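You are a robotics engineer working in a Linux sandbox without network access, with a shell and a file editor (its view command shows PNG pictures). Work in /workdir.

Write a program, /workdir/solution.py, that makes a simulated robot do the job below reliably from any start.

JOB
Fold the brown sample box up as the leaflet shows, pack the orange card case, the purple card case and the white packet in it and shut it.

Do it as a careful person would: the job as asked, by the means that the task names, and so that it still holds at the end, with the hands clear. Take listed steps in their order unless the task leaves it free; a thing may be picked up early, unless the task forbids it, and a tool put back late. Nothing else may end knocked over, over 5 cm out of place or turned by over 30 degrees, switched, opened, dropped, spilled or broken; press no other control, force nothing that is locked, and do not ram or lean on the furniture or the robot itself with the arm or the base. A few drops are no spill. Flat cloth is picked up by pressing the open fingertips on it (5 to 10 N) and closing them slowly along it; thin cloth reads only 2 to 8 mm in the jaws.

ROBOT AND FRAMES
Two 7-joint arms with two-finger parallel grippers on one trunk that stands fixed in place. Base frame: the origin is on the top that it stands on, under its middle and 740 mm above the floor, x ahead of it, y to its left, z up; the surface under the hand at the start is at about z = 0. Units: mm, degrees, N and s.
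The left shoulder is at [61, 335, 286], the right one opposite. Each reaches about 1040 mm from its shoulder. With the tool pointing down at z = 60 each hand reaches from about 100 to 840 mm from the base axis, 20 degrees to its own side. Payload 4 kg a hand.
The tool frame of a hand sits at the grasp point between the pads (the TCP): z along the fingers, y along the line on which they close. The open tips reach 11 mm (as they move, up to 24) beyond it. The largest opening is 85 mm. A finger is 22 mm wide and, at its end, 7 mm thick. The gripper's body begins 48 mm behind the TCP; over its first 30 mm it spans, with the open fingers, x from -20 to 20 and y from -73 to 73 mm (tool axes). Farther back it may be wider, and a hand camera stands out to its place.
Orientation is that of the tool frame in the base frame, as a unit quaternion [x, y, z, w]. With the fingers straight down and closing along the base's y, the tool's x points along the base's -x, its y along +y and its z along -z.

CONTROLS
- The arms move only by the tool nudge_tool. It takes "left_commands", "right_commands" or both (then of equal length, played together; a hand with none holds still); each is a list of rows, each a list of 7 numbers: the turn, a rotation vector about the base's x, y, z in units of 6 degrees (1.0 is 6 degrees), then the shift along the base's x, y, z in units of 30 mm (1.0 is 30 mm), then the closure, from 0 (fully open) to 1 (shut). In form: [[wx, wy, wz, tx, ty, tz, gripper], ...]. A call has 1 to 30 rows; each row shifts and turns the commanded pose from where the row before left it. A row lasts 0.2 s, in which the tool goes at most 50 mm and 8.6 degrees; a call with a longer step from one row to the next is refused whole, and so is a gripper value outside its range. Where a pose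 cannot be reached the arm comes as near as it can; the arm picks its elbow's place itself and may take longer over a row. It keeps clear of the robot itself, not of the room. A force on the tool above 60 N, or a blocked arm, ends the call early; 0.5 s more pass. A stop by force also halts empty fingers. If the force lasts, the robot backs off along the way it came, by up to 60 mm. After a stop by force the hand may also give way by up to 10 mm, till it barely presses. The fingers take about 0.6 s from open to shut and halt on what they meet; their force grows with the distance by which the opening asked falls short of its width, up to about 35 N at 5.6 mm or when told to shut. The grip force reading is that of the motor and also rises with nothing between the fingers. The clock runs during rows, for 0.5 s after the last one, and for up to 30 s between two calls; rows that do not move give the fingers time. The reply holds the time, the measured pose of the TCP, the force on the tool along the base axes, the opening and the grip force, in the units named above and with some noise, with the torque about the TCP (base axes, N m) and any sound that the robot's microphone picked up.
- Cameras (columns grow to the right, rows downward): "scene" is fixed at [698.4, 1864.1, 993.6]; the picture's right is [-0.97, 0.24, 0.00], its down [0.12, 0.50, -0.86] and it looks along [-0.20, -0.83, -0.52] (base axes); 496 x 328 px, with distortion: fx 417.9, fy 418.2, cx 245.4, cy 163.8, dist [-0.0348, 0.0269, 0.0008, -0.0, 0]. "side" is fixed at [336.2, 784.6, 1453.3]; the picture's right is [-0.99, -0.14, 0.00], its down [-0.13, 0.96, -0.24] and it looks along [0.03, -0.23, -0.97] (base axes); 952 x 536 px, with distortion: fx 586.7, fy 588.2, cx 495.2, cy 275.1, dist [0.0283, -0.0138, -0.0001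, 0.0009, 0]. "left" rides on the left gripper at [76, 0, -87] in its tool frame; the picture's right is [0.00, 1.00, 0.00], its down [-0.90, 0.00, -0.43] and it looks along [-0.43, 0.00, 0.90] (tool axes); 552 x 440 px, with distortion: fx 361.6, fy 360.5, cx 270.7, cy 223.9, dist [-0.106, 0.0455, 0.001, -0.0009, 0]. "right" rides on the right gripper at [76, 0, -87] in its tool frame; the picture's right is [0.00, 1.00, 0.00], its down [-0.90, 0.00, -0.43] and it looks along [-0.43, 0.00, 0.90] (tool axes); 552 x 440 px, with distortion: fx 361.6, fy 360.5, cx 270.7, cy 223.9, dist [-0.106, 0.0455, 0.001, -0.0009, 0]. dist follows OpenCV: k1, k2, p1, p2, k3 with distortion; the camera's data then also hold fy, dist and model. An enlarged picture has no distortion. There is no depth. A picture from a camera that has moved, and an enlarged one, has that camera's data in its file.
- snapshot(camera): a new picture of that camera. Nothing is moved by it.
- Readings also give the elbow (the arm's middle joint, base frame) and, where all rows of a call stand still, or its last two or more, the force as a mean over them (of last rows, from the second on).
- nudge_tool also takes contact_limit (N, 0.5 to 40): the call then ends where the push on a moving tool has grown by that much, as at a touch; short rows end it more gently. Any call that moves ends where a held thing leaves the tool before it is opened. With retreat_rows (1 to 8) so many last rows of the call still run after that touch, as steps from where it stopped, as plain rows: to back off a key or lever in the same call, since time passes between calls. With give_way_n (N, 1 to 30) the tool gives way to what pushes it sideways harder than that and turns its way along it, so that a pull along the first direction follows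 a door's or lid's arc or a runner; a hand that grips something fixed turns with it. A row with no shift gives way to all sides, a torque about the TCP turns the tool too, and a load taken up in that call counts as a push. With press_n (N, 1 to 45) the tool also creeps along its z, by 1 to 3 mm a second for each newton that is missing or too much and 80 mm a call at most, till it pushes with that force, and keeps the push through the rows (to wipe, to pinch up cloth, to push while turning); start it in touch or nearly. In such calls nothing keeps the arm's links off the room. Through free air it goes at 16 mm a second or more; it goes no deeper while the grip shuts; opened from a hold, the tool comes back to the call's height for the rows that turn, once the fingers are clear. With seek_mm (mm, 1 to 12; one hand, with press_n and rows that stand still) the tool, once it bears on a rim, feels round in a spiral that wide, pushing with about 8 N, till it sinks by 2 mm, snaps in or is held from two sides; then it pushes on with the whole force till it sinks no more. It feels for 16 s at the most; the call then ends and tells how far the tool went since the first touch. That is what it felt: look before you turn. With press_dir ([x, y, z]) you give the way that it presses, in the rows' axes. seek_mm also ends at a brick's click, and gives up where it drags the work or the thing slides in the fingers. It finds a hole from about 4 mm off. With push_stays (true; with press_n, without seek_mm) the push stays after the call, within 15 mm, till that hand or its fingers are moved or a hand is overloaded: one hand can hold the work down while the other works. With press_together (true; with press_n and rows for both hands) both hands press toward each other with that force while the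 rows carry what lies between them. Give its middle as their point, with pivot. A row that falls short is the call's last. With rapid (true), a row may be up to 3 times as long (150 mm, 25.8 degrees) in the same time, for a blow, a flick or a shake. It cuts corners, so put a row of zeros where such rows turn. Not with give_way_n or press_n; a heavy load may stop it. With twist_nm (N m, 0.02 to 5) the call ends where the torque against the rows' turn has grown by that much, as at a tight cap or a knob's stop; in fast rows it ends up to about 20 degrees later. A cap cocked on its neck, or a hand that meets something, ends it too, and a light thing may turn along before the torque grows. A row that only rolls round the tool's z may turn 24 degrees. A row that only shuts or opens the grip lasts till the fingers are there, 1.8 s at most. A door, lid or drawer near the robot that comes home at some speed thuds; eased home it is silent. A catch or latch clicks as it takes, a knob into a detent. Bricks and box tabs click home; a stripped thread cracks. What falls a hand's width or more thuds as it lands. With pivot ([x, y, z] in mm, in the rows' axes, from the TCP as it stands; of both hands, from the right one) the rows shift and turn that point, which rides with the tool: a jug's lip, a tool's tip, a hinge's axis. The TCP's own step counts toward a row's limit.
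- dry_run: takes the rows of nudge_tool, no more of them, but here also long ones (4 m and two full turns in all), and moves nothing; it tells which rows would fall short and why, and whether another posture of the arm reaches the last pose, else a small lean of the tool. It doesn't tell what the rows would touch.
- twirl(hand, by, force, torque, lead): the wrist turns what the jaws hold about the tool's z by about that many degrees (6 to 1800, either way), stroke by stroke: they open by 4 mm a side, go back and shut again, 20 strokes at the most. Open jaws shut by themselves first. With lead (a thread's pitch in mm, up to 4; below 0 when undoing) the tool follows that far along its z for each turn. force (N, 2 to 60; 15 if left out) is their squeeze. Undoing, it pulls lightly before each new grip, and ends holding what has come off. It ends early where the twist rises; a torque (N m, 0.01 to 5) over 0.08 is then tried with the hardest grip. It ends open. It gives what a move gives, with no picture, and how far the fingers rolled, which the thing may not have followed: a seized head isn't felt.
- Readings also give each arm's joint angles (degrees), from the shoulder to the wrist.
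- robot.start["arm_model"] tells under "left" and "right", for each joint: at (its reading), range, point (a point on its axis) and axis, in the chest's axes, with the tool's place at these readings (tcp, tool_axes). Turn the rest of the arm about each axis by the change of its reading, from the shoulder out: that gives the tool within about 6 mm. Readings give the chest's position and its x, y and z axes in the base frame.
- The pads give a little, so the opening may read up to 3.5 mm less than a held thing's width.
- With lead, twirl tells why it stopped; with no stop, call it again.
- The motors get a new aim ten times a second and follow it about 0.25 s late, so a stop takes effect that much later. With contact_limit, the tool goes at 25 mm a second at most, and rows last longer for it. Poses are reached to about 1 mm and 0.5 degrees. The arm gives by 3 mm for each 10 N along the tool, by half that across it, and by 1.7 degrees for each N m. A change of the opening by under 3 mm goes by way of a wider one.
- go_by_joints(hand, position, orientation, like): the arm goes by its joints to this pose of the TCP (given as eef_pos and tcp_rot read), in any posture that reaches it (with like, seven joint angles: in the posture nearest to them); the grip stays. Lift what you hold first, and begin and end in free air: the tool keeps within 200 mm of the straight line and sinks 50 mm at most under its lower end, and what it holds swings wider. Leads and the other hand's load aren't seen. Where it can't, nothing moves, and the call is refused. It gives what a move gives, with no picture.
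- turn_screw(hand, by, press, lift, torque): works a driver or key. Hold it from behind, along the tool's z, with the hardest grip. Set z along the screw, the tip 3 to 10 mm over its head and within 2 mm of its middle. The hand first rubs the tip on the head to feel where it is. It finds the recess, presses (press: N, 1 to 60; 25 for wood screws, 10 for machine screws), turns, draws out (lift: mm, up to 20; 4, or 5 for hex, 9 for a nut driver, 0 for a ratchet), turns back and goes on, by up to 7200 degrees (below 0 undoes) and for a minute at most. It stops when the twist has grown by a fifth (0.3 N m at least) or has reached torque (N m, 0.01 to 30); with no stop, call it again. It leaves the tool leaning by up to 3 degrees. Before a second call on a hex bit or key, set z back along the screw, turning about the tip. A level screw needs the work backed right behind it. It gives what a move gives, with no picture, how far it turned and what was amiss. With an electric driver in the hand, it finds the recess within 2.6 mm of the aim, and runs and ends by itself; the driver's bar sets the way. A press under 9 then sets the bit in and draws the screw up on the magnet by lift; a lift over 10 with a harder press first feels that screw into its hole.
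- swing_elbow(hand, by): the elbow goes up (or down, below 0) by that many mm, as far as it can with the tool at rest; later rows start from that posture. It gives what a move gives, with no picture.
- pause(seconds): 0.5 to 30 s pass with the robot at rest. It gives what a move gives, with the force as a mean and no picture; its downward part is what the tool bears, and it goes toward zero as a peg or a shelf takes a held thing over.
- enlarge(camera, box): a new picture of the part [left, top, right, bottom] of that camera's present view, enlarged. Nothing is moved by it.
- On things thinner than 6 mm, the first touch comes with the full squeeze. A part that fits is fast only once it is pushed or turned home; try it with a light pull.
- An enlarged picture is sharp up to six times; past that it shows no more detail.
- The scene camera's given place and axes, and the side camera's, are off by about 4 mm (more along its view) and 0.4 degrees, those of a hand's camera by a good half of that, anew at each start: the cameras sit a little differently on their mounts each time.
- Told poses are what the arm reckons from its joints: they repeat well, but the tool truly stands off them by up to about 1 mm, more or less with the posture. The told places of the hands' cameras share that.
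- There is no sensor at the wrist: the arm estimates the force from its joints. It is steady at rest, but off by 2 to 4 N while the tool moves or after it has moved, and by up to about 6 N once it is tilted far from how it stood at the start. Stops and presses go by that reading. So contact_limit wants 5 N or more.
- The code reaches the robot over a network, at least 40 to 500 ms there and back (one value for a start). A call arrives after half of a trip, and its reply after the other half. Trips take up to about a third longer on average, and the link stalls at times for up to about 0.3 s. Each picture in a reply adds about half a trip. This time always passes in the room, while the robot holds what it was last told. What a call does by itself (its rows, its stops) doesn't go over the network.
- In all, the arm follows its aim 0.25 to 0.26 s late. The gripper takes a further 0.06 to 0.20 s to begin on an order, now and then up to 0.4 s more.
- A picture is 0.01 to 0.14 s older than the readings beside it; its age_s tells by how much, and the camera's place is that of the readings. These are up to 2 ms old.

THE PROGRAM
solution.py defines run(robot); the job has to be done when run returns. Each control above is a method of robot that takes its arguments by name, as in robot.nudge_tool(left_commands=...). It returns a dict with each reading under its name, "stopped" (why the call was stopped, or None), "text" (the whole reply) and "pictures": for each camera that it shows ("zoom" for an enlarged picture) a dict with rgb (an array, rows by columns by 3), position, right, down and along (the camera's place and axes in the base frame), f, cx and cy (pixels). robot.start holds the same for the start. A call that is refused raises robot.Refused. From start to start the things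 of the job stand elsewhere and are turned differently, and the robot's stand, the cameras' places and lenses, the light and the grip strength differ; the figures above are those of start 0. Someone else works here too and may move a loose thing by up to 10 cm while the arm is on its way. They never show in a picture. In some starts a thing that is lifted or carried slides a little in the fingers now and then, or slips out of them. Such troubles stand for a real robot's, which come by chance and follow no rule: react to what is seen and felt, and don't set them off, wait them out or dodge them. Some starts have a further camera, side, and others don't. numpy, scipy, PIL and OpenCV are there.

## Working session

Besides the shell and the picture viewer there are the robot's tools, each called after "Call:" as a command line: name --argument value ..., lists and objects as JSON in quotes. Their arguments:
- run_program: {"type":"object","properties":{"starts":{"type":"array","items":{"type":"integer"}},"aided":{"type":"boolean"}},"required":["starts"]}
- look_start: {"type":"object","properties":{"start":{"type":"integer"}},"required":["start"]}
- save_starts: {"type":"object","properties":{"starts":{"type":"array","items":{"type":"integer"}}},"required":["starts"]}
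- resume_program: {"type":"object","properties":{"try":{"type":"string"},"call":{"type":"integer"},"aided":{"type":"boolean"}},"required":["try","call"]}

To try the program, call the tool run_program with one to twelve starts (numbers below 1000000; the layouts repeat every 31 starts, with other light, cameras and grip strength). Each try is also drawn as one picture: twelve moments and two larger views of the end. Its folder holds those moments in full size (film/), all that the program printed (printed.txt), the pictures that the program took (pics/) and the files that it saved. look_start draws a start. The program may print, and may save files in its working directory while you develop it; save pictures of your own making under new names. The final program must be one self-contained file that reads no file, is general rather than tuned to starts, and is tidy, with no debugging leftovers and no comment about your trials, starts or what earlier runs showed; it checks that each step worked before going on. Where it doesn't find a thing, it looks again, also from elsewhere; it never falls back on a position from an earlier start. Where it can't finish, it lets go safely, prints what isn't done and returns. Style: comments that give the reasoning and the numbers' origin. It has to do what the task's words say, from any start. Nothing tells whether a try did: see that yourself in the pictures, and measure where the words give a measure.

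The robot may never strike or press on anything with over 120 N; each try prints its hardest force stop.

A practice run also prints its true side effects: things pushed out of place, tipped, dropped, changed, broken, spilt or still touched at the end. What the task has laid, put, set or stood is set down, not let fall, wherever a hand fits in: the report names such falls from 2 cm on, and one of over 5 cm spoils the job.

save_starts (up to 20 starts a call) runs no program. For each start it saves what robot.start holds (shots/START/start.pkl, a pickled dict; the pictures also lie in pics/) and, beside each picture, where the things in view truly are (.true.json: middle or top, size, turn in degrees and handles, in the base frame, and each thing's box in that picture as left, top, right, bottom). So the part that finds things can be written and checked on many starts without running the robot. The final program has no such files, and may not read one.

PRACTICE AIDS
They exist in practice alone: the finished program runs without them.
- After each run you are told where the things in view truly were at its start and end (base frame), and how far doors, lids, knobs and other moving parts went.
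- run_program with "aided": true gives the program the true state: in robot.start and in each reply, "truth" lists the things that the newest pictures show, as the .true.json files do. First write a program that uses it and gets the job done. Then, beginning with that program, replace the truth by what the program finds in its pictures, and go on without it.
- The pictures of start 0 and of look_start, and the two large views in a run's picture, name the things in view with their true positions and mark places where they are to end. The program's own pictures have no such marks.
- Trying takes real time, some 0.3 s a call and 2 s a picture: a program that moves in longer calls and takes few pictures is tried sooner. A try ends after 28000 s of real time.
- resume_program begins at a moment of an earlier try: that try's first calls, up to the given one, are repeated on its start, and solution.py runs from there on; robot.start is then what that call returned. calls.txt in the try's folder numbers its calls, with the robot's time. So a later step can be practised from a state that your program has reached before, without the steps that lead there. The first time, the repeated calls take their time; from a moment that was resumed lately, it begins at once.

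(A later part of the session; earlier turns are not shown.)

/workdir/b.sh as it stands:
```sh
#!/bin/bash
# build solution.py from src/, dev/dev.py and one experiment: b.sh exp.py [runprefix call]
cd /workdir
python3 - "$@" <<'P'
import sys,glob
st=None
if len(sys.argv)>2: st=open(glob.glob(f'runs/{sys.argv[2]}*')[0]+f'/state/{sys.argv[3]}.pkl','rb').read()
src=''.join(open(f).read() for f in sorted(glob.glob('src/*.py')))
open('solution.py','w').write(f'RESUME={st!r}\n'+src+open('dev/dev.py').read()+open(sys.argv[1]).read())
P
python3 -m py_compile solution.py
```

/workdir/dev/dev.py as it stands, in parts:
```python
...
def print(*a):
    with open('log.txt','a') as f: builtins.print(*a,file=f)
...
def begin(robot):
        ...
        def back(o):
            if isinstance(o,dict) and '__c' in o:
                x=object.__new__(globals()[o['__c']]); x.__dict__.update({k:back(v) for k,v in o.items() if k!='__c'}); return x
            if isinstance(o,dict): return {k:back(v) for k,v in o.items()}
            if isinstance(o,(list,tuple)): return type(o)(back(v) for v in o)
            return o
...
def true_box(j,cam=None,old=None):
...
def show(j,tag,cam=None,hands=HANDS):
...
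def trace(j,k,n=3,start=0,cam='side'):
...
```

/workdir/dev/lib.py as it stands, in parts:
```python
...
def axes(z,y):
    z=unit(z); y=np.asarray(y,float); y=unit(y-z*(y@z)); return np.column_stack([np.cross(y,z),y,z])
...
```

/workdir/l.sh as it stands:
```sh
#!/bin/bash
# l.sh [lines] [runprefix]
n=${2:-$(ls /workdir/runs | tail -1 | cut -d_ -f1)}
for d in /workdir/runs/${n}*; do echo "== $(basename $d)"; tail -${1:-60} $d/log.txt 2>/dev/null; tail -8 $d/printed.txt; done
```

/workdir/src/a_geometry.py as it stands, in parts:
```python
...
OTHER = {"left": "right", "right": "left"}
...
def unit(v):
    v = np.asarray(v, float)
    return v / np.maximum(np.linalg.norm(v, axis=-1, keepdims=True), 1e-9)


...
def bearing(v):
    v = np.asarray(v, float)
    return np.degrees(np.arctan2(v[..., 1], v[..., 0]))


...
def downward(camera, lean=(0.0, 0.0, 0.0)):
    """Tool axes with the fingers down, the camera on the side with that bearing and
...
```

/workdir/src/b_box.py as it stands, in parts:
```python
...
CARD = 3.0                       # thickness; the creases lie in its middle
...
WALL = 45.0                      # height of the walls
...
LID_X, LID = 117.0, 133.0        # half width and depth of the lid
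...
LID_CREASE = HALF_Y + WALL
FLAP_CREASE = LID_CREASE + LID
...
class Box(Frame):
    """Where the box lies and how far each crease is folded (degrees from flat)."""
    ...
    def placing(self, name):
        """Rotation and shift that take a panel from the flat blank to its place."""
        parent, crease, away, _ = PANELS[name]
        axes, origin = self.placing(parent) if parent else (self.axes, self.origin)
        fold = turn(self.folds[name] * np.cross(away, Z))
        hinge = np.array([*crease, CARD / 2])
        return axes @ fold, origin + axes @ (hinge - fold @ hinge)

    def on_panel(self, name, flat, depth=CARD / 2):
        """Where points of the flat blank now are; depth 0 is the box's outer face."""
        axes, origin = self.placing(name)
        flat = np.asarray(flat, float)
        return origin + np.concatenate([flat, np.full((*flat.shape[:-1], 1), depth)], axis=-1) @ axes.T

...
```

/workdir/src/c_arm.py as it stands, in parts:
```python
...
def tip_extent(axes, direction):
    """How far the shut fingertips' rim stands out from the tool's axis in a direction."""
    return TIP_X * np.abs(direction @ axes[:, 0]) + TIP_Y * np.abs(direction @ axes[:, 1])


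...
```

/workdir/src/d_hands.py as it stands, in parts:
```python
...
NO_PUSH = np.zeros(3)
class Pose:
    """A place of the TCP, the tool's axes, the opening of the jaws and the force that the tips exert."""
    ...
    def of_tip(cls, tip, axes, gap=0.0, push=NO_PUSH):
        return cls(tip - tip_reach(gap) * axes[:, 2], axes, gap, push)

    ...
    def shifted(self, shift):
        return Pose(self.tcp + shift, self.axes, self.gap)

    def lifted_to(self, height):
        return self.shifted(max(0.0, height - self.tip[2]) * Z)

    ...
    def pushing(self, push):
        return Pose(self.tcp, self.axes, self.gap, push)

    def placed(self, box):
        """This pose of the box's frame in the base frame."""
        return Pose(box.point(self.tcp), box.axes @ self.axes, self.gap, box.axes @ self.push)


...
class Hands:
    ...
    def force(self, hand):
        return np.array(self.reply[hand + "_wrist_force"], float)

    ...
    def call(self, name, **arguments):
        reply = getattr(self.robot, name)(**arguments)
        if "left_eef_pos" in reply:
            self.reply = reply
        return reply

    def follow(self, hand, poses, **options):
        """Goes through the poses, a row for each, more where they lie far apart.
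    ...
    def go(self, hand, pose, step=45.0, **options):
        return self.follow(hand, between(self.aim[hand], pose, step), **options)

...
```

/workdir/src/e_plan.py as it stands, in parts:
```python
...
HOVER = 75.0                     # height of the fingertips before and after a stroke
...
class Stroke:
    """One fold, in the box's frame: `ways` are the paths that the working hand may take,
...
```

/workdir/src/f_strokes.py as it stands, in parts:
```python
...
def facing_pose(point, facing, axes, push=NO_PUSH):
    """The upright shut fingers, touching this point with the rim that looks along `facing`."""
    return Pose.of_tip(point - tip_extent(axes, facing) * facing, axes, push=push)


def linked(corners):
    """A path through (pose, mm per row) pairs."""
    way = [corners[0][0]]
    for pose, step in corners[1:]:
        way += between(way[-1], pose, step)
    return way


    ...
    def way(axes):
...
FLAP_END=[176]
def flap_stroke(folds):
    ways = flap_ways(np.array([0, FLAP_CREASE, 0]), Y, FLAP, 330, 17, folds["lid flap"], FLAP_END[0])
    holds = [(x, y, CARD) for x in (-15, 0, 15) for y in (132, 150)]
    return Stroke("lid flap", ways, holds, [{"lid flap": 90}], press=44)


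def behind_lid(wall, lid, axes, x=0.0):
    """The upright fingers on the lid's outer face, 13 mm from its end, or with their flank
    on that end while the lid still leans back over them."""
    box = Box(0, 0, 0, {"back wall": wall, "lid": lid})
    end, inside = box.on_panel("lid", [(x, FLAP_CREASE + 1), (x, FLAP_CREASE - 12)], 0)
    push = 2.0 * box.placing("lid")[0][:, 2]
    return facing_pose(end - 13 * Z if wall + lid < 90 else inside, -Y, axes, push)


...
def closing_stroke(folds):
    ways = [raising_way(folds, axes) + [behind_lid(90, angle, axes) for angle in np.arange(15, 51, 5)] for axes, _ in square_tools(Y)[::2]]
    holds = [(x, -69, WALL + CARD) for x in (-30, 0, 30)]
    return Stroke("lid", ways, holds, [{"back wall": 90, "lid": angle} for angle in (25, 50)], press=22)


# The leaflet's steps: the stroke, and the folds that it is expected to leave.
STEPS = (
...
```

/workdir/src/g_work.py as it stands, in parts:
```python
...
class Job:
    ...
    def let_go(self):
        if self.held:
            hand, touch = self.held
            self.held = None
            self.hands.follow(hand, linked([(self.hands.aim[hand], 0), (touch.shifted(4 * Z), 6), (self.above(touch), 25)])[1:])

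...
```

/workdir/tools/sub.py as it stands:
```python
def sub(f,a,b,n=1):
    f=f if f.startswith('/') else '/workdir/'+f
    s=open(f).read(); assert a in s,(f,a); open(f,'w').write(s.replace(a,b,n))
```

Call:
resume_program --try "043_start26" --call 257 --aided true

```text
start 26: the program ran to its end; ended at 467 s after 24 calls; force stops 0; side effects: none; picture: runs/047_start26/film.png
truly, at the start (base frame, mm): brown sample box middle [218.0, 77.0, 2.0], turned 172.0 degrees; orange card case middle [474.0, -4.0, 9.0], turned -36.0 degrees; brown sample box inside top [218.0, 75.0, 3.0], turned 172.0 degrees; purple card case middle [364.0, -264.0, 9.0], turned -152.0 degrees; white packet middle [483.0, -217.0, 10.0], turned -101.0 degrees; brown sample box left front ear middle [374.0, 152.0, 2.0], turned to -0.0 degrees (shut 90.0, open 0.0); brown sample box left side middle [361.0, 56.0, 2.0], turned to 0.0 degrees (shut 90.0, open 0.0); brown sample box left back ear middle [347.0, -36.0, 2.0], turned to 0.0 degrees (shut 90.0, open 0.0); brown sample box front wall middle [231.0, 170.0, 2.0], turned to -0.0 degrees (shut 90.0, open 0.0); brown sample box wall top middle [235.0, 196.0, 2.0], turned to -0.0 degrees (shut 90.0, open 0.0); brown sample box inner wall middle [239.0, 221.0, 2.0], turned to -0.0 degrees (shut 90.0, open 0.0); brown sample box left lid wing middle [324.0, -127.0, 2.0], turned to 0.0 degrees (shut 90.0, open 0.0); brown sample box back wall middle [204.0, -16.0, 2.0], turned to -0.0 degrees (shut 90.0, open 0.0); brown sample box lid flap middle [179.0, -188.0, 2.0], turned to 0.0 degrees (shut 90.0, open 0.0); brown sample box lid middle [191.0, -104.0, 2.0], turned to -0.0 degrees (shut 90.0, open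 0.0); brown sample box right front ear middle [89.0, 194.0, 2.0], turned to -0.0 degrees (shut 90.0, open 0.0)
truly, at the end (base frame, mm): brown sample box middle [371.0, -74.0, 2.0], turned -171.0 degrees; orange card case middle [704.0, -236.0, 9.0], turned -66.0 degrees; brown sample box inside top [371.0, -76.0, 3.0], turned -171.0 degrees; purple card case middle [354.0, -480.0, 9.0], turned 169.0 degrees; white packet middle [494.0, -515.0, 10.0], turned -139.0 degrees; brown sample box lid flap middle [409.0, -313.0, 52.0], turned to 90.9 degrees (shut 90.0, open 0.0); brown sample box lid middle [399.0, -253.0, 21.0], turned to 4.5 degrees (shut 90.0, open 0.0); brown sample box back wall middle [386.0, -167.0, 4.0], turned to 7.1 degrees (shut 90.0, open 0.0); brown sample box left back ear middle [478.0, -131.0, 25.0], turned to 79.1 degrees (shut 90.0, open 0.0); brown sample box left lid wing middle [515.0, -234.0, 38.0], turned to 89.0 degrees (shut 90.0, open 0.0); brown sample box right back ear middle [287.0, -160.0, 25.0], turned to 82.2 degrees (shut 90.0, open 0.0); brown sample box right lid wing middle [283.0, -271.0, 38.0], turned to 88.5 degrees (shut 90.0, open 0.0); brown sample box left side middle [492.0, -55.0, 24.0], turned to 88.7 degrees (shut 90.0, open 0.0); brown sample box right side middle [251.0, -93.0, 24.0], turned to 88.8 degrees (shut 90.0, open 0.0); brown sample box wall top middle [360.0, -6.0, 47.0], turned to 82.2 degrees (shut 90.0, open 0.0); brown sample box inner wall middle [361.0, -10.0, 25.0], turned to 96.8 degrees (shut 90.0, open 0.0)
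truly, parts that move: brown sample box left front ear turns from 90 (shut) to 0 (open) degrees: -0 at the start, -6.9 to 132 on the way, 89.6 at the end; brown sample box left side turns from 90 (shut) to 0 (open) degrees: 0 at the start, 0 to 92.3 on the way, 88.7 at the end; brown sample box left back ear turns from 90 (shut) to 0 (open) degrees: 0 at the start, -6.9 to 87.1 on the way, 79.1 at the end; brown sample box front wall turns from 90 (shut) to 0 (open) degrees: -0 at the start, -0 to 100.5 on the way, 89.4 at the end; brown sample box wall top turns from 90 (shut) to 0 (open) degrees: -0 at the start, -0 to 88.2 on the way, 82.2 at the end; brown sample box inner wall turns from 90 (shut) to 0 (open) degrees: -0 at the start, -0 to 109.6 on the way, 96.8 at the end; brown sample box left lid wing turns from 90 (shut) to 0 (open) degrees: 0 at the start, 0 to 170.8 on the way, 89 at the end; brown sample box back wall turns from 90 (shut) to 0 (open) degrees: -0 at the start, -1.4 to 56.2 on the way, 7.1 at the end
```

```bash
cd /workdir && ./l.sh 80 | cut -c1-230
```

```text
== 047_start26
[263] moved t=437 box [370.8, -74.4] y-171.0 TILT7 FW=89 WT=82 IW=97 BW=5 LS=89 LFE=90 LBE=79 LW=89 RW=88 | l [-130.2, 0.1, 76.3] f[-1, 0, 2] g56.4 | r [10.3, 256.6, 5.6] f[-6, -17, 34]
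   plan 0 worker right cam 82 hold [-15.0, 132.0, 3.0] roll 28 lean [0.0, 0.0]
[268] ready t=446 box [370.8, -74.4] y-171.0 TILT7 WT=82 IW=97 BW=5 LID=2 LS=89 LBE=79 LW=89 RS=89 RBE=82 RW=88 | l [-14.6, 130.3, 2.7] f[-1, 0, 46] | r [1.1, 304.9, 74.4] f[1, 1, 0]
[269] 20 d[0.0, 0.0] 0.0 TILT7 FL=8 | r [-1.3, 296.2, 5.8] f[-2, 15, 2]
[270] 24 aim [0.0, 292.1, 18.7]  d[0.0, 0.0] 0.0 TILT6 LID=3 FL=19 | r [-0.5, 293.9, 18.5] f[-2, 14, -1]
[271] 28 aim [0.0, 280.6, 27.0]  d[0.0, 0.0] 0.0 TILT9 FL=53 | r [-0.0, 282.2, 29.0] f[0, 9, 2]
[272] 32 aim [0.0, 265.9, 31.3]  d[0.0, 0.0] 0.0 TILT9 FL=80 | r [-0.5, 267.3, 35.5] f[2, 7, 11]
[273] 36 aim [0.0, 249.9, 29.6]  d[0.0, 0.0] 0.0 TILT9 FL=114 | r [-0.1, 248.0, 29.8] f[0, 5, 5]
[274] 40 aim [0.0, 236.9, 20.0]  d[0.0, 0.0] 0.0 TILT9 FL=146 | r [-0.0, 235.5, 19.3] f[-3, 3, 7]
[275] 44 aim [0.0, 230.7, 5.1]  d[0.0, 0.0] 0.0 TILT9 FL=172 | r [0.1, 230.3, 6.7] f[1, 1, 14]
[276] 48 aim [-0.0, 240.0, 23.4]  d[0.0, 0.0] 0.0 TILT9 FL=133 | r [0.6, 240.6, 23.5] f[2, 1, 2]
[277] 52 aim [0.0, 272.2, 52.6]  d[0.0, 0.0] 0.0 TILT9 FL=91 | r [-0.2, 272.7, 52.8] f[0, 1, 1]
[278] 56 aim [-0.0, 275.2, 75.0]  d[0.0, 0.0] 0.0 TILT9  | r [-0.2, 275.4, 75.1] f[0, 1, 1]
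[279] end t=464 box [370.8, -74.4] y-171.0 TILT9 WT=82 IW=97 BW=6 LID=3 FL=91 LS=89 LBE=79 LW=89 RS=89 RBE=82 RW=88 | l [-14.6, 130.1, 2.7] f[1, 0, 46] | r [-0.2, 275.4, 75.1] f[0, 1, 1]
[281] free t=467 box [371.0, -74.1] y-171.0 WT=82 IW=97 BW=7 LID=4 FL=91 LS=89 LBE=79 LW=89 RS=89 RBE=82 RW=88 | l [-14.5, 131.7, 75.4] f[0, -1, 1] | r [-0.3, 275.7, 74.9] f[0, 1, 1]
```

```bash
cd /workdir && cat > dev/e30.py <<'E'
def main(robot):
    j=begin(robot); H=j.hands; j.box=true_box(j,'side',j.box)
    k=closing_stroke(j.box.folds); trace(j,k,3,7); w=j.plan.worker; B=j.box; axes=j.plan.way[0].axes
    j.held=None; h=OTHER[w]; a=H.aim[h]; H.follow(h,linked([(a,0),(a.shifted(6*Z),5),(a.shifted(40*Z-90*B.axes[:,1]),25)])[1:]); show(j,'holder off','side')
    for a in (55,60,65,70,73,76,79,82,85,88,90):
        H.follow(w,[behind_lid(90,a,axes).placed(B)]); show(j,f'lid {a}',hands=[w])
    p=behind_lid(90,90,axes)
    for f in (6,12,18):
        H.follow(w,[p.pushing(-f*Z).placed(B)]); show(j,f'f {f}',hands=[w])
    show(j,'down','side')
    for dz in (0,4,10,25,60):
        H.go(w,p.shifted(dz*Z).placed(B),8); show(j,f'up {dz}',hands=[w])
    show(j,'end','side')
E
./b.sh dev/e30.py 047_start26 281 && echo ok
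```

```text
ok
```

Call:
resume_program --try "047_start26" --call 281 --aided true

```text
start 26: the program ran to its end; ended at 514 s after 40 calls; force stops 7, the hardest at 76 N; side effects: samples lid is still touched; picture: runs/048_start26/film.png
truly, at the start (base frame, mm): brown sample box middle [218.0, 77.0, 2.0], turned 172.0 degrees; orange card case middle [474.0, -4.0, 9.0], turned -36.0 degrees; brown sample box inside top [218.0, 75.0, 3.0], turned 172.0 degrees; purple card case middle [364.0, -264.0, 9.0], turned -152.0 degrees; white packet middle [483.0, -217.0, 10.0], turned -101.0 degrees; brown sample box left front ear middle [374.0, 152.0, 2.0], turned to -0.0 degrees (shut 90.0, open 0.0); brown sample box left side middle [361.0, 56.0, 2.0], turned to 0.0 degrees (shut 90.0, open 0.0); brown sample box left back ear middle [347.0, -36.0, 2.0], turned to 0.0 degrees (shut 90.0, open 0.0); brown sample box front wall middle [231.0, 170.0, 2.0], turned to -0.0 degrees (shut 90.0, open 0.0); brown sample box wall top middle [235.0, 196.0, 2.0], turned to -0.0 degrees (shut 90.0, open 0.0); brown sample box inner wall middle [239.0, 221.0, 2.0], turned to -0.0 degrees (shut 90.0, open 0.0); brown sample box left lid wing middle [324.0, -127.0, 2.0], turned to 0.0 degrees (shut 90.0, open 0.0); brown sample box back wall middle [204.0, -16.0, 2.0], turned to -0.0 degrees (shut 90.0, open 0.0); brown sample box lid flap middle [179.0, -188.0, 2.0], turned to 0.0 degrees (shut 90.0, open 0.0); brown sample box lid middle [191.0, -104.0, 2.0], turned to -0.0 degrees (shut 90.0, open 0.0); brown sample box right front ear middle [89.0, 194.0, 2.0], turned to -0.0 degrees (shut 90.0, open 0.0)
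truly, at the end (base frame, mm): brown sample box middle [374.0, -46.0, 2.0], turned -172.0 degrees; orange card case middle [704.0, -236.0, 9.0], turned -66.0 degrees; purple card case middle [354.0, -480.0, 9.0], turned 169.0 degrees; white packet middle [494.0, -515.0, 10.0], turned -139.0 degrees; brown sample box lid flap middle [367.0, 0.0, 101.0], turned to 90.6 degrees (shut 90.0, open 0.0); brown sample box lid middle [376.0, -65.0, 82.0], turned to 63.3 degrees (shut 90.0, open 0.0); brown sample box wall top middle [364.0, 22.0, 46.0], turned to 94.9 degrees (shut 90.0, open 0.0); brown sample box front wall middle [363.0, 25.0, 24.0], turned to 89.4 degrees (shut 90.0, open 0.0); brown sample box inner wall middle [364.0, 18.0, 24.0], turned to 84.1 degrees (shut 90.0, open 0.0); brown sample box right lid wing middle [258.0, -71.0, 69.0], turned to 88.4 degrees (shut 90.0, open 0.0); brown sample box back wall middle [384.0, -119.0, 24.0], turned to 84.9 degrees (shut 90.0, open 0.0); brown sample box left lid wing middle [491.0, -36.0, 69.0], turned to 88.9 degrees (shut 90.0, open 0.0); brown sample box right side middle [253.0, -64.0, 24.0], turned to 89.8 degrees (shut 90.0, open 0.0); brown sample box left side middle [494.0, -28.0, 24.0], turned to 89.8 degrees (shut 90.0, open 0.0)
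truly, parts that move: brown sample box left front ear turns from 90 (shut) to 0 (open) degrees: -0 at the start, -0 to -0 on the way, -0 at the end; brown sample box left side turns from 90 (shut) to 0 (open) degrees: 0 at the start, 0 to 89.8 on the way, 89.8 at the end; brown sample box left back ear turns from 90 (shut) to 0 (open) degrees: 0 at the start, 0 to 90 on the way, 90 at the end; brown sample box front wall turns from 90 (shut) to 0 (open) degrees: -0 at the start, -0 to 90.3 on the way, 89.4 at the end; brown sample box wall top turns from 90 (shut) to 0 (open) degrees: -0 at the start, -0 to 95.1 on the way, 94.9 at the end; brown sample box inner wall turns from 90 (shut) to 0 (open) degrees: -0 at the start, -0 to 96.8 on the way, 84.1 at the end; brown sample box left lid wing turns from 90 (shut) to 0 (open) degrees: 0 at the start, 0 to 89.1 on the way, 88.9 at the end; brown sample box back wall turns from 90 (shut) to 0 (open) degrees: -0 at the start, -0.4 to 90.6 on the way, 84.9 at the end
```

```bash
cd /workdir && ./l.sh 80 | cut -c1-200
```

```text
== 048_start26
   plan 16 worker right cam 180 hold [-30.0, -69.0, 54.0] roll -4 lean [-6.0, -27.0]
[288] ready t=478 box [371.0, -74.0] y-171.1 FW=90 WT=82 IW=97 BW=7 LID=5 FL=91 LS=89 LBE=79 LW=89 RS=89 RW=88 | l [-28.3, -69.6, 48.8] f[1, -1, 20] | r [0.2, 270.8, 120.8] f[-1, 1, 1]
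[289] 7 d[-0.1, -0.1] -0.0 BW=6 LID=6 FL=108 | r [0.3, 258.8, 18.8] f[0, 3, 2]
[290] 10 aim [0.0, 241.7, 59.4]  d[-0.1, -0.5] 0.2 BW=14 LID=14 FL=96 | r [-0.3, 244.5, 60.9] f[1, 8, 4]
[291] 13 aim [-0.0, 216.8, 100.5]  d[-0.1, -0.5] 0.2 BW=23 LID=23 FL=91 | r [-0.7, 216.8, 101.4] f[1, 4, 1]
[292] 16 aim [0.0, 184.0, 132.0]  d[-0.1, -0.5] 0.2 TILT2 BW=28 LID=34 LBE=81 | r [-0.3, 182.6, 132.6] f[1, 3, 1]
[293] 19 aim [0.0, 144.3, 154.2]  d[-0.1, -0.5] 0.2 TILT1 BW=48 LID=28 LBE=86 | r [-0.1, 142.9, 154.5] f[0, 3, 2]
[294] 22 aim [0.0, 100.3, 165.6]  d[-0.1, -0.5] 0.2 TILT1 BW=62 LID=29 LBE=87 | r [-0.3, 98.4, 165.2] f[-1, 2, 1]
[295] 25 aim [0.0, 57.2, 165.7]  d[-0.1, -0.3] -0.0 TILT1 BW=77 LBE=88 | r [0.1, 55.6, 165.2] f[1, 3, 1]
[296] 28 aim [0.0, 28.0, 156.8]  d[-0.1, -0.3] -0.0 BW=88 LBE=89 | r [0.5, 26.1, 156.3] f[0, 2, 2]
[297] 31 aim [0.0, 1.2, 140.2]  d[-0.1, -0.3] -0.0 BW=91 LID=39 | r [0.0, -0.2, 139.6] f[-1, 3, 2]
[298] 34 aim [-0.0, -13.9, 125.4]  d[-0.1, -0.1] -0.0 LID=49 | r [0.1, -14.8, 124.6] f[0, 1, 3]
[300] holder off t=494 box [371.0, -74.0] y-171.1 FW=89 WT=82 IW=97 BW=90 LID=49 FL=91 LS=89 LBE=90 LW=89 RS=89 RW=88 | l [-30.0, -158.8, 94.1] f[1, 0, 0] | r [0.4, -14.4, 124.6] f[1, 1, 2]
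[301] lid 55 d[-0.3, -1.7] 0.2 LID=54 | r [0.2, -21.2, 116.6] f[0, 1, 3]
[302] lid 60 d[-0.4, -3.7] 0.3 LID=58 | r [0.3, -27.4, 107.4] f[0, 1, 3]
[303] lid 65 d[-0.4, -3.7] 0.3 LID=64 | r [0.5, -31.6, 97.7] f[1, 1, 4]
[304] lid 70 d[-1.2, -6.0] 0.1 LID=68 LBE=0 RBE=90 | r [-0.1, -35.9, 89.0] f[0, 1, 3]
[305] lid 73 d[-1.2, -6.0] 0.1 LID=72 | r [-0.2, -37.7, 82.3] f[-1, 0, 4]
[306] lid 76 d[-1.1, -6.4] 0.2 LID=73 | r [-0.2, -38.9, 79.3] f[0, 3, 10]
[307] lid 79 d[-1.1, -6.4] 0.2  | r [-0.2, -39.1, 78.8] f[4, 8, 23]
[308] lid 82 d[-1.1, -6.4] 0.2 WT=85 IW=94 | r [-0.0, -39.1, 78.5] f[6, 11, 34]
[309] lid 85 d[-1.3, -6.6] 0.3 WT=90 IW=89 | r [-0.1, -39.5, 77.9] f[9, 14, 48]
   TEXT 310 stopped in row 1 (right hand): the force on the tool passed its limit at 61 N (the readings are from after the stop); the commanded pose is now the measured one
[310] lid 88 d[-2.0, -7.5] 0.3 WT=93 IW=86 | r [0.3, -39.9, 78.6] f[-1, -1, 6]
   TEXT 311 stopped in row 1 (right hand): the force on the tool passed its limit at 74 N (the readings are from after the stop); the commanded pose is now the measured one
[311] lid 90 d[-2.4, -8.2] 0.2 WT=95 IW=84 | r [0.9, -40.7, 78.2] f[1, 2, 7]
   TEXT 312 stopped in row 1 (right hand): the force on the tool passed its limit at 76 N (the readings are from after the stop); the commanded pose is now the measured one
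[312] f 6 d[-3.5, -9.1] -0.2  | r [1.0, -41.2, 78.3] f[2, 1, 7]
   TEXT 313 stopped in row 1 (right hand): the force on the tool passed its limit at 65 N (the readings are from after the stop); the commanded pose is now the measured one
[313] f 12 d[-3.6, -9.5] -0.0  | r [1.3, -41.5, 78.3] f[2, 3, 6]
   TEXT 314 stopped in row 1 (right hand): the force on the tool passed its limit at 68 N (the readings are from after the stop); the commanded pose is now the measured one
[314] f 18 d[-3.6, -9.7] -0.0  | r [2.0, -41.6, 78.3] f[2, 1, 6]
[315] down t=507 box [373.0, -64.0] y-171.1 FW=89 WT=95 IW=84 BW=90 LID=74 FL=91 LS=90 LW=89 RS=90 RBE=90 RW=88 | l [-30.1, -158.4, 93.6] f[1, 0, 3] | r [2.0, -41.6, 78.3] f[2, 1, 6]
   TEXT 316 stopped in row 4 (right hand): the force on the tool passed its limit at 75 N (the readings are from after the stop); the commanded pose is now the measured one
[316] up 0 d[-3.7, -10.0] -0.2  | r [2.6, -42.0, 78.1] f[3, 3, 9]
   TEXT 317 stopped in row 4 (right hand): the force on the tool passed its limit at 65 N (the readings are from after the stop); the commanded pose is now the measured one
[317] up 4 d[-3.7, -10.6] -0.0  | r [3.0, -42.2, 78.0] f[2, 3, 8]
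[318] up 10 d[-3.7, -10.6] -0.0  | r [2.8, -42.5, 77.1] f[15, 11, 50]
[319] up 25 d[-5.9, -11.5] -0.0  | r [0.6, -43.4, 77.5] f[5, 4, 20]
[320] up 60 d[-7.0, -27.3] -0.5 BW=85 LID=63 | r [-0.6, -43.3, 106.7] f[-1, 1, 1]
[321] end t=514 box [373.6, -46.0] y-171.5 FW=89 WT=95 IW=84 BW=85 LID=63 FL=91 LS=90 LW=89 RS=90 RBE=89 RW=88 | l [-30.0, -158.3, 93.7] f[2, 0, 2] | r [-0.6, -43.3, 106.7] f[-1, 1, 1]
```

```bash
cd /workdir && cat > dev/e31.py <<'E'
def main(robot):
    j=begin(robot); H=j.hands; w='right'; h='left'; axes=j.plan.way[0].axes; B=j.box=true_box(j,'side',j.box); j.held=None
    ta=B.axes.T@H.aim[h].axes; print(ta.round(2))
    def T(y,z): return Pose.of_tip(np.array([-55,y-tip_extent(ta,Y),z]),ta).placed(B)
    H.follow(h,linked([(H.aim[h],0),(T(-85,72),20),(T(-70,70),6)])[1:]); show(j,'near')
    for y in (-64,-60,-56):
        H.go(h,T(y,70),4); show(j,f'tuck {y}')
    for a,y,z in ((67,-57,66),(70,-58,60),(73,-58,57),(76,-59,57),(79,-60,57)):
        H.follow(w,[behind_lid(90,a,axes).placed(B)]); H.go(h,T(y,z),4); show(j,f'lid {a}')
        if H.force(w)[2]>15: return
    H.go(h,T(-75,60),5); H.go(h,T(-140,90),20); show(j,'away','side'); B=j.box=true_box(j,None,j.box)
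    for a in (82,85,88,90):
        H.follow(w,[behind_lid(90,a,axes).placed(B)]); show(j,f'lid {a}',hands=[w])
    p=behind_lid(90,90,axes)
    for f in (6,12,18):
        H.follow(w,[p.pushing(-f*Z).placed(B)]); show(j,f'f {f}',hands=[w])
    show(j,'down','side')
    for dz in (0,4,10,25,60):
        H.go(w,p.shifted(dz*Z).placed(B),8); show(j,f'up {dz}',hands=[w])
    show(j,'end','side')
E
./b.sh dev/e31.py 048_start26 303 && echo ok
```

```text
ok
```

Call:
resume_program --try "048_start26" --call 303 --aided true

```text
start 26: the program ran to its end; ended at 526 s after 32 calls; force stops 0; side effects: samples lid is still touched; picture: runs/049_start26/film.png
truly, at the start (base frame, mm): brown sample box middle [218.0, 77.0, 2.0], turned 172.0 degrees; orange card case middle [474.0, -4.0, 9.0], turned -36.0 degrees; brown sample box inside top [218.0, 75.0, 3.0], turned 172.0 degrees; purple card case middle [364.0, -264.0, 9.0], turned -152.0 degrees; white packet middle [483.0, -217.0, 10.0], turned -101.0 degrees; brown sample box left front ear middle [374.0, 152.0, 2.0], turned to -0.0 degrees (shut 90.0, open 0.0); brown sample box left side middle [361.0, 56.0, 2.0], turned to 0.0 degrees (shut 90.0, open 0.0); brown sample box left back ear middle [347.0, -36.0, 2.0], turned to 0.0 degrees (shut 90.0, open 0.0); brown sample box front wall middle [231.0, 170.0, 2.0], turned to -0.0 degrees (shut 90.0, open 0.0); brown sample box wall top middle [235.0, 196.0, 2.0], turned to -0.0 degrees (shut 90.0, open 0.0); brown sample box inner wall middle [239.0, 221.0, 2.0], turned to -0.0 degrees (shut 90.0, open 0.0); brown sample box left lid wing middle [324.0, -127.0, 2.0], turned to 0.0 degrees (shut 90.0, open 0.0); brown sample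 box back wall middle [204.0, -16.0, 2.0], turned to -0.0 degrees (shut 90.0, open 0.0); brown sample box lid flap middle [179.0, -188.0, 2.0], turned to 0.0 degrees (shut 90.0, open 0.0); brown sample box lid middle [191.0, -104.0, 2.0], turned to -0.0 degrees (shut 90.0, open 0.0); brown sample box right front ear middle [89.0, 194.0, 2.0], turned to -0.0 degrees (shut 90.0, open 0.0)
truly, at the end (base frame, mm): brown sample box middle [365.0, -63.0, 2.0], turned -176.0 degrees; orange card case middle [704.0, -236.0, 9.0], turned -66.0 degrees; brown sample box inside top [365.0, -65.0, 3.0], turned -176.0 degrees; purple card case middle [354.0, -480.0, 9.0], turned 169.0 degrees; white packet middle [494.0, -515.0, 10.0], turned -139.0 degrees; brown sample box lid flap middle [362.0, -13.0, 90.0], turned to 91.0 degrees (shut 90.0, open 0.0); brown sample box lid middle [366.0, -80.0, 76.0], turned to 69.4 degrees (shut 90.0, open 0.0); brown sample box wall top middle [360.0, 5.0, 47.0], turned to 82.2 degrees (shut 90.0, open 0.0); brown sample box inner wall middle [361.0, 1.0, 25.0], turned to 96.8 degrees (shut 90.0, open 0.0); brown sample box front wall middle [360.0, 8.0, 24.0], turned to 89.4 degrees (shut 90.0, open 0.0); brown sample box left lid wing middle [482.0, -62.0, 63.0], turned to 88.9 degrees (shut 90.0, open 0.0); brown sample box right lid wing middle [248.0, -78.0, 63.0], turned to 88.4 degrees (shut 90.0, open 0.0); brown sample box back wall middle [370.0, -137.0, 24.0], turned to 83.6 degrees (shut 90.0, open 0.0); brown sample box left side middle [486.0, -55.0, 24.0], turned to 89.4 degrees (shut 90.0, open 0.0); brown sample box right side middle [243.0, -71.0, 24.0], turned to 89.4 degrees (shut 90.0, open 0.0); brown sample box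 left back ear middle [466.0, -125.0, 24.0], turned to 89.1 degrees (shut 90.0, open 0.0)
truly, parts that move: brown sample box left front ear turns from 90 (shut) to 0 (open) degrees: -0 at the start, -0 to -0 on the way, -0 at the end; brown sample box left side turns from 90 (shut) to 0 (open) degrees: 0 at the start, 0 to 89.4 on the way, 89.4 at the end; brown sample box left back ear turns from 90 (shut) to 0 (open) degrees: 0 at the start, 0 to 90 on the way, 89.1 at the end; brown sample box front wall turns from 90 (shut) to 0 (open) degrees: -0 at the start, -0 to 90.3 on the way, 89.4 at the end; brown sample box wall top turns from 90 (shut) to 0 (open) degrees: -0 at the start, -0 to 82.2 on the way, 82.2 at the end; brown sample box inner wall turns from 90 (shut) to 0 (open) degrees: -0 at the start, -0 to 96.8 on the way, 96.8 at the end; brown sample box left lid wing turns from 90 (shut) to 0 (open) degrees: 0 at the start, 0 to 89 on the way, 88.9 at the end; brown sample box back wall turns from 90 (shut) to 0 (open) degrees: -0 at the start, -0 to 90.6 on the way, 83.6 at the end
```

```bash
cd /workdir && ./l.sh 80 | cut -c1-200
```

```text
== 049_start26
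[[-0.56  0.83  0.1 ]
 [ 0.76  0.46  0.46]
 [ 0.33  0.33 -0.88]]
[305] near d[-0.3, -2.8] 0.0 FW=89 WT=82 IW=97 BW=90 LID=63 FL=91 LS=89 LBE=90 LW=89 RS=89 RW=88 | l [-55.0, -80.9, 69.6] f[1, -1, 2] | r [0.4, -28.3, 98.3] f[1, 0, 4]
[306] tuck -64 d[-0.1, -2.8] 0.0 FL=94 | l [-55.2, -75.3, 69.7] f[0, -1, 3] | r [0.4, -28.3, 98.3] f[1, 0, 4]
[307] tuck -60 d[0.3, -1.9] -0.9 FL=99 | l [-55.2, -70.6, 69.7] f[0, 0, 3] | r [0.6, -28.0, 98.2] f[0, 1, 4]
[308] tuck -56 d[0.6, -1.5] -1.2 FL=104 | l [-55.1, -67.4, 69.7] f[-1, -1, 3] | r [0.6, -28.1, 98.1] f[0, 2, 4]
[310] lid 67 d[3.0, -4.1] -4.0 LID=66 | l [-55.2, -67.7, 66.2] f[1, 0, 3] | r [0.1, -34.5, 94.4] f[-1, 1, 2]
[312] lid 70 d[3.3, -3.4] -4.3 LID=69 FL=100 | l [-55.3, -69.3, 60.8] f[-1, -3, 4] | r [0.4, -35.9, 87.4] f[2, 3, 2]
[314] lid 73 d[3.6, -3.0] -4.9 LID=72 FL=98 | l [-56.1, -69.6, 57.1] f[-1, -5, 2] | r [1.0, -37.7, 82.1] f[2, 2, 2]
[316] lid 76 d[3.2, -3.8] -5.1 LID=74 FL=97 | l [-56.5, -71.1, 54.8] f[-2, -4, -3] | r [0.5, -39.7, 78.4] f[2, 4, 8]
[318] lid 79 d[3.0, -5.0] -5.0 LID=77 LBE=0 RBE=90 | l [-57.7, -72.7, 54.1] f[-4, -5, -4] | r [0.8, -41.7, 73.3] f[5, 4, 8]
[321] away t=514 box [366.6, -65.6] y-175.5 FW=89 WT=82 IW=97 BW=90 LID=79 FL=96 LS=89 LBE=90 LW=89 RS=89 RW=88 | l [-54.5, -151.3, 90.5] f[1, 1, 2] | r [-0.0, -41.2, 70.2] f[0, 1, 2]
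[322] lid 82 d[0.3, -3.8] -0.6 LID=82 | r [0.3, -42.5, 64.0] f[0, 1, 3]
[323] lid 85 d[0.3, -3.8] -0.6 LID=85 FL=94 | r [0.4, -43.0, 57.4] f[1, 1, 3]
[324] lid 88 d[0.3, -4.4] -0.6 LID=88 FL=92 | r [0.4, -43.6, 51.4] f[-1, 0, 3]
[325] lid 90 d[0.3, -4.4] -0.6 LID=90 FL=91 | r [0.4, -43.4, 47.4] f[-1, 1, 4]
[326] f 6 d[0.3, -3.8] -0.6 LID=91 | r [0.2, -43.1, 45.6] f[-2, -1, 3]
[327] f 12 d[1.4, -2.9] -0.6 LID=92 | r [1.9, -41.9, 42.7] f[-1, -1, 5]
[328] f 18 d[1.4, -2.9] -0.6 LBE=0 RBE=90 | r [1.9, -42.0, 42.6] f[-1, 0, 10]
[329] down t=520 box [365.0, -62.8] y-176.2 FW=89 WT=82 IW=97 BW=90 LID=92 FL=91 LS=89 LW=89 RS=89 RBE=90 RW=88 | l [-45.6, -150.1, 89.9] f[0, 1, 3] | r [1.9, -42.0, 42.6] f[-1, 0, 10]
[330] up 0 d[1.4, -2.5] -0.6 LID=90 LBE=90 RBE=0 | r [0.1, -43.1, 47.9] f[1, 0, 2]
[331] up 4 d[1.4, -2.5] -0.6 BW=89 LID=89 | r [-0.1, -43.3, 51.7] f[-1, 0, 1]
[332] up 10 d[1.4, -2.5] -0.6 BW=88 LID=88 | r [-0.4, -44.2, 58.3] f[0, 1, 2]
[333] up 25 d[1.4, -2.5] -0.6 BW=86 LID=82 FL=92 | r [-0.0, -43.7, 72.7] f[0, 0, 1]
[334] up 60 d[1.4, -2.5] -0.6 BW=84 LID=69 | r [0.1, -43.7, 108.0] f[1, -1, 1]
[335] end t=525 box [365.0, -63.2] y-176.2 FW=89 WT=82 IW=97 BW=84 LID=69 FL=91 LS=89 LBE=89 LW=89 RS=89 RW=88 | l [-45.7, -150.1, 89.9] f[0, 0, 3] | r [0.1, -43.7, 108.0] f[1, -1, 1]
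```

```bash
cd /workdir && python3 - <<'P'
import sys; sys.path.insert(0,'tools')
from sub import sub
sub('src/f_strokes.py','''    """The upright shut fingers, touching this point with the rim that looks along `facing`."""
''','''    """The shut fingers, touching this point with the rim that looks along `facing`."""
    facing = unit(facing - axes[:, 2] * (axes[:, 2] @ facing))
''')
s=open('src/f_strokes.py').read()
a=s.index('def behind_lid'); b=s.index("# The leaflet's steps")
s=s[:a]+'''def behind_lid(wall, lid, camera):
    """The fingers pushing the lid on: with their flank on its end while it leans back over them,
    then with their rim on its outer face, ever nearer to the crease to leave the flap free."""
    box = Box(0, 0, 0, {"back wall": wall, "lid": lid})
    radius = np.interp(lid, (15, 45), (LID - 12, 75))
    end, spot = box.on_panel("lid", [(0, FLAP_CREASE + 1), (0, LID_CREASE + radius)], 0)
    axes = downward(camera, np.interp(lid, (15, 45), (0, 20)) * Y)
    return facing_pose(end - 13 * Z if wall + lid < 90 else spot, -Y, axes, 220 / radius * box.placing("lid")[0][:, 2])


def raising_way(folds, camera):
    wall, lid = folds["back wall"], folds["lid"]
    touch = behind_lid(wall, lid, camera).pushing(NO_PUSH)
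    beside = touch.shifted(18 * Y)
    way = linked([(beside.lifted_to(HOVER + 45), 0), (beside, 25), (touch, 6)])
    return way + [behind_lid(angle, np.interp(angle, (wall, wall + 12), (lid, 15)), camera) for angle in np.linspace(wall, 90, 16)[1:]]


def closing_stroke(folds):
    ways = [raising_way(folds, camera) + [behind_lid(90, angle, camera) for angle in np.arange(20, 46, 5)] for camera in (0, 90, 180, 270)]
    holds = [(x, -69, WALL + CARD) for x in (-30, 0, 30)]
    return Stroke("lid", ways, holds, [{"back wall": 90, "lid": angle} for angle in (25, 45)], press=22)


def before_flap(lid, flap, radius, axes, force):
    """The fingers' rim on the flap's outer face, pushing along the lid."""
    box = Box(0, 0, 0, {"back wall": 90, "lid": lid, "lid flap": flap})
    return facing_pose(box.on_panel("lid flap", (0, FLAP_CREASE + radius), 0), Y, axes, -force * box.placing("lid")[0][:, 1])


'''+s[b:]
open('src/f_strokes.py','w').write(s)
P
cat > dev/e32.py <<'E'
def main(robot):
    j=begin(robot); H=j.hands; j.box=true_box(j,'side',j.box)
    FLAP_END[0]=106
    k=flap_stroke(j.box.folds); way=[p.placed(j.box) for p in k.ways[0]]
    k.ways=[w for w in k.ways if np.allclose(w[0].axes,j.plan.way[0].axes,atol=.02)]
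    H.follow('right',[p.placed(j.box) for p in k.ways[0][1:]]); j.let_go(); show(j,'flap','side'); B=j.box=true_box(j,None,j.box)
    k=closing_stroke(j.box.folds); trace(j,k,4,7); w=j.plan.worker; h=OTHER[w]; cam=bearing(j.plan.way[0].axes[:,0]); rest=B.folds['lid flap']
    j.held=None; a=H.aim[h]; ta=downward(180,-15*Y)
    first=before_flap(62,rest,27,ta,0); wait=first.shifted(-25*Y+15*Z)
    H.follow(h,linked([(a,0),(a.shifted(6*Z),5),(a.shifted(25*Z-40*B.axes[:,1]),25),(wait.placed(B),25)])[1:]); show(j,'holder off','side')
    H.follow(w,[behind_lid(90,a,cam).placed(B) for a in (50,55,60,62)]); show(j,'62')
    H.go(h,before_flap(64,rest+3,27,ta,1).placed(B),5); show(j,'touch','side')
    a=behind_lid(90,62,cam); back=facing_pose(np.array([0,73.,36]),-Y,downward(cam,10*Y))
    H.follow(w,[p.placed(B) for p in linked([(a,0),(a.shifted(10*Z+5*Y),5),(back.shifted(14*Y+30*Z),20),(back.shifted(14*Y),12)])[1:]]); show(j,'behind')
    H.go(w,back.pushing(-4*Y).placed(B),4); show(j,'backed','side')
    for lid,flap,r,f in ((65,70,27,3),(66,82,27,4),(67,94,27,5),(68,105,27,5),(71,104,27,5),(74,103,26,5),(77,102,24,5),(79,101,20,5)):
        H.go(h,before_flap(lid,flap,r,ta,f).placed(B),5); show(j,f'tuck {lid} {flap}')
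    a=before_flap(79,101,20,ta,0); H.go(h,a.shifted(-12*Y+2*Z).placed(B),4); show(j,'released','side')
    top=Pose.of_tip(np.array([0,-48,48.]),downward(180))
    H.follow(h,[p.placed(B) for p in linked([(a.shifted(-12*Y+2*Z),0),(a.shifted(-12*Y+40*Z),15),(top.shifted(42*Z),15),(top.shifted(20*Z),8)])[1:]]); show(j,'over')
    for p in (top.shifted(10*Z),top,top.pushing(-8*Z),top,top.shifted(5*Z),top.shifted(40*Z)):
        H.go(h,p.placed(B),5); show(j,'press')
    H.follow(w,[p.placed(B) for p in linked([(back,0),(back.shifted(14*Y),4),(back.shifted(14*Y+60*Z),20)])[1:]]); show(j,'off','side')
    H.call('pause',seconds=20); show(j,'end','side')
E
./b.sh dev/e32.py 047_start26 268 && echo ok
```

```text
ok
```

Call:
resume_program --try "047_start26" --call 268 --aided true

```text
start 26: the program ran to its end; ended at 531 s after 45 calls; force stops 0; side effects: none; picture: runs/050_start26/film.png
truly, at the start (base frame, mm): brown sample box middle [218.0, 77.0, 2.0], turned 172.0 degrees; orange card case middle [474.0, -4.0, 9.0], turned -36.0 degrees; brown sample box inside top [218.0, 75.0, 3.0], turned 172.0 degrees; purple card case middle [364.0, -264.0, 9.0], turned -152.0 degrees; white packet middle [483.0, -217.0, 10.0], turned -101.0 degrees; brown sample box left front ear middle [374.0, 152.0, 2.0], turned to -0.0 degrees (shut 90.0, open 0.0); brown sample box left side middle [361.0, 56.0, 2.0], turned to 0.0 degrees (shut 90.0, open 0.0); brown sample box left back ear middle [347.0, -36.0, 2.0], turned to 0.0 degrees (shut 90.0, open 0.0); brown sample box front wall middle [231.0, 170.0, 2.0], turned to -0.0 degrees (shut 90.0, open 0.0); brown sample box wall top middle [235.0, 196.0, 2.0], turned to -0.0 degrees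 (shut 90.0, open 0.0); brown sample box inner wall middle [239.0, 221.0, 2.0], turned to -0.0 degrees (shut 90.0, open 0.0); brown sample box left lid wing middle [324.0, -127.0, 2.0], turned to 0.0 degrees (shut 90.0, open 0.0); brown sample box back wall middle [204.0, -16.0, 2.0], turned to -0.0 degrees (shut 90.0, open 0.0); brown sample box lid flap middle [179.0, -188.0, 2.0], turned to 0.0 degrees (shut 90.0, open 0.0); brown sample box lid middle [191.0, -104.0, 2.0], turned to -0.0 degrees (shut 90.0, open 0.0); brown sample box right front ear middle [89.0, 194.0, 2.0], turned to -0.0 degrees (shut 90.0, open 0.0)
truly, at the end (base frame, mm): brown sample box middle [371.0, -74.0, 2.0], turned -171.0 degrees; orange card case middle [704.0, -236.0, 9.0], turned -66.0 degrees; brown sample box inside top [371.0, -75.0, 3.0], turned -171.0 degrees; purple card case middle [354.0, -480.0, 9.0], turned 169.0 degrees; white packet middle [494.0, -515.0, 10.0], turned -139.0 degrees; brown sample box wall top middle [360.0, -6.0, 47.0], turned to 82.3 degrees (shut 90.0, open 0.0); brown sample box inner wall middle [361.0, -10.0, 25.0], turned to 96.7 degrees (shut 90.0, open 0.0); brown sample box lid middle [397.0, -235.0, 57.0], turned to 34.9 degrees (shut 90.0, open 0.0); brown sample box front wall middle [360.0, -3.0, 24.0], turned to 89.4 degrees (shut 90.0, open 0.0); brown sample box lid flap middle [404.0, -278.0, 122.0], turned to 53.9 degrees (shut 90.0, open 0.0); brown sample box back wall middle [386.0, -166.0, 6.0], turned to 10.1 degrees (shut 90.0, open 0.0); brown sample box left back ear middle [478.0, -130.0, 25.0], turned to 79.6 degrees (shut 90.0, open 0.0); brown sample box right back ear middle [287.0, -159.0, 25.0], turned to 83.0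 degrees (shut 90.0, open 0.0); brown sample box left lid wing middle [511.0, -206.0, 71.0], turned to 88.8 degrees (shut 90.0, open 0.0); brown sample box right lid wing middle [279.0, -243.0, 71.0], turned to 88.4 degrees (shut 90.0, open 0.0); brown sample box left side middle [492.0, -55.0, 24.0], turned to 88.7 degrees (shut 90.0, open 0.0)
truly, parts that move: brown sample box left front ear turns from 90 (shut) to 0 (open) degrees: -0 at the start, -0 to -0 on the way, -0 at the end; brown sample box left side turns from 90 (shut) to 0 (open) degrees: 0 at the start, 0 to 89.8 on the way, 88.7 at the end; brown sample box left back ear turns from 90 (shut) to 0 (open) degrees: 0 at the start, 0 to 79.7 on the way, 79.6 at the end; brown sample box front wall turns from 90 (shut) to 0 (open) degrees: -0 at the start, -0 to 89.4 on the way, 89.4 at the end; brown sample box wall top turns from 90 (shut) to 0 (open) degrees: -0 at the start, -0 to 82.4 on the way, 82.3 at the end; brown sample box inner wall turns from 90 (shut) to 0 (open) degrees: -0 at the start, -0 to 96.8 on the way, 96.7 at the end; brown sample box left lid wing turns from 90 (shut) to 0 (open) degrees: 0 at the start, 0 to 89.1 on the way, 88.8 at the end; brown sample box back wall turns from 90 (shut) to 0 (open) degrees: -0 at the start, -0.4 to 33.6 on the way, 10.1 at the end
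```

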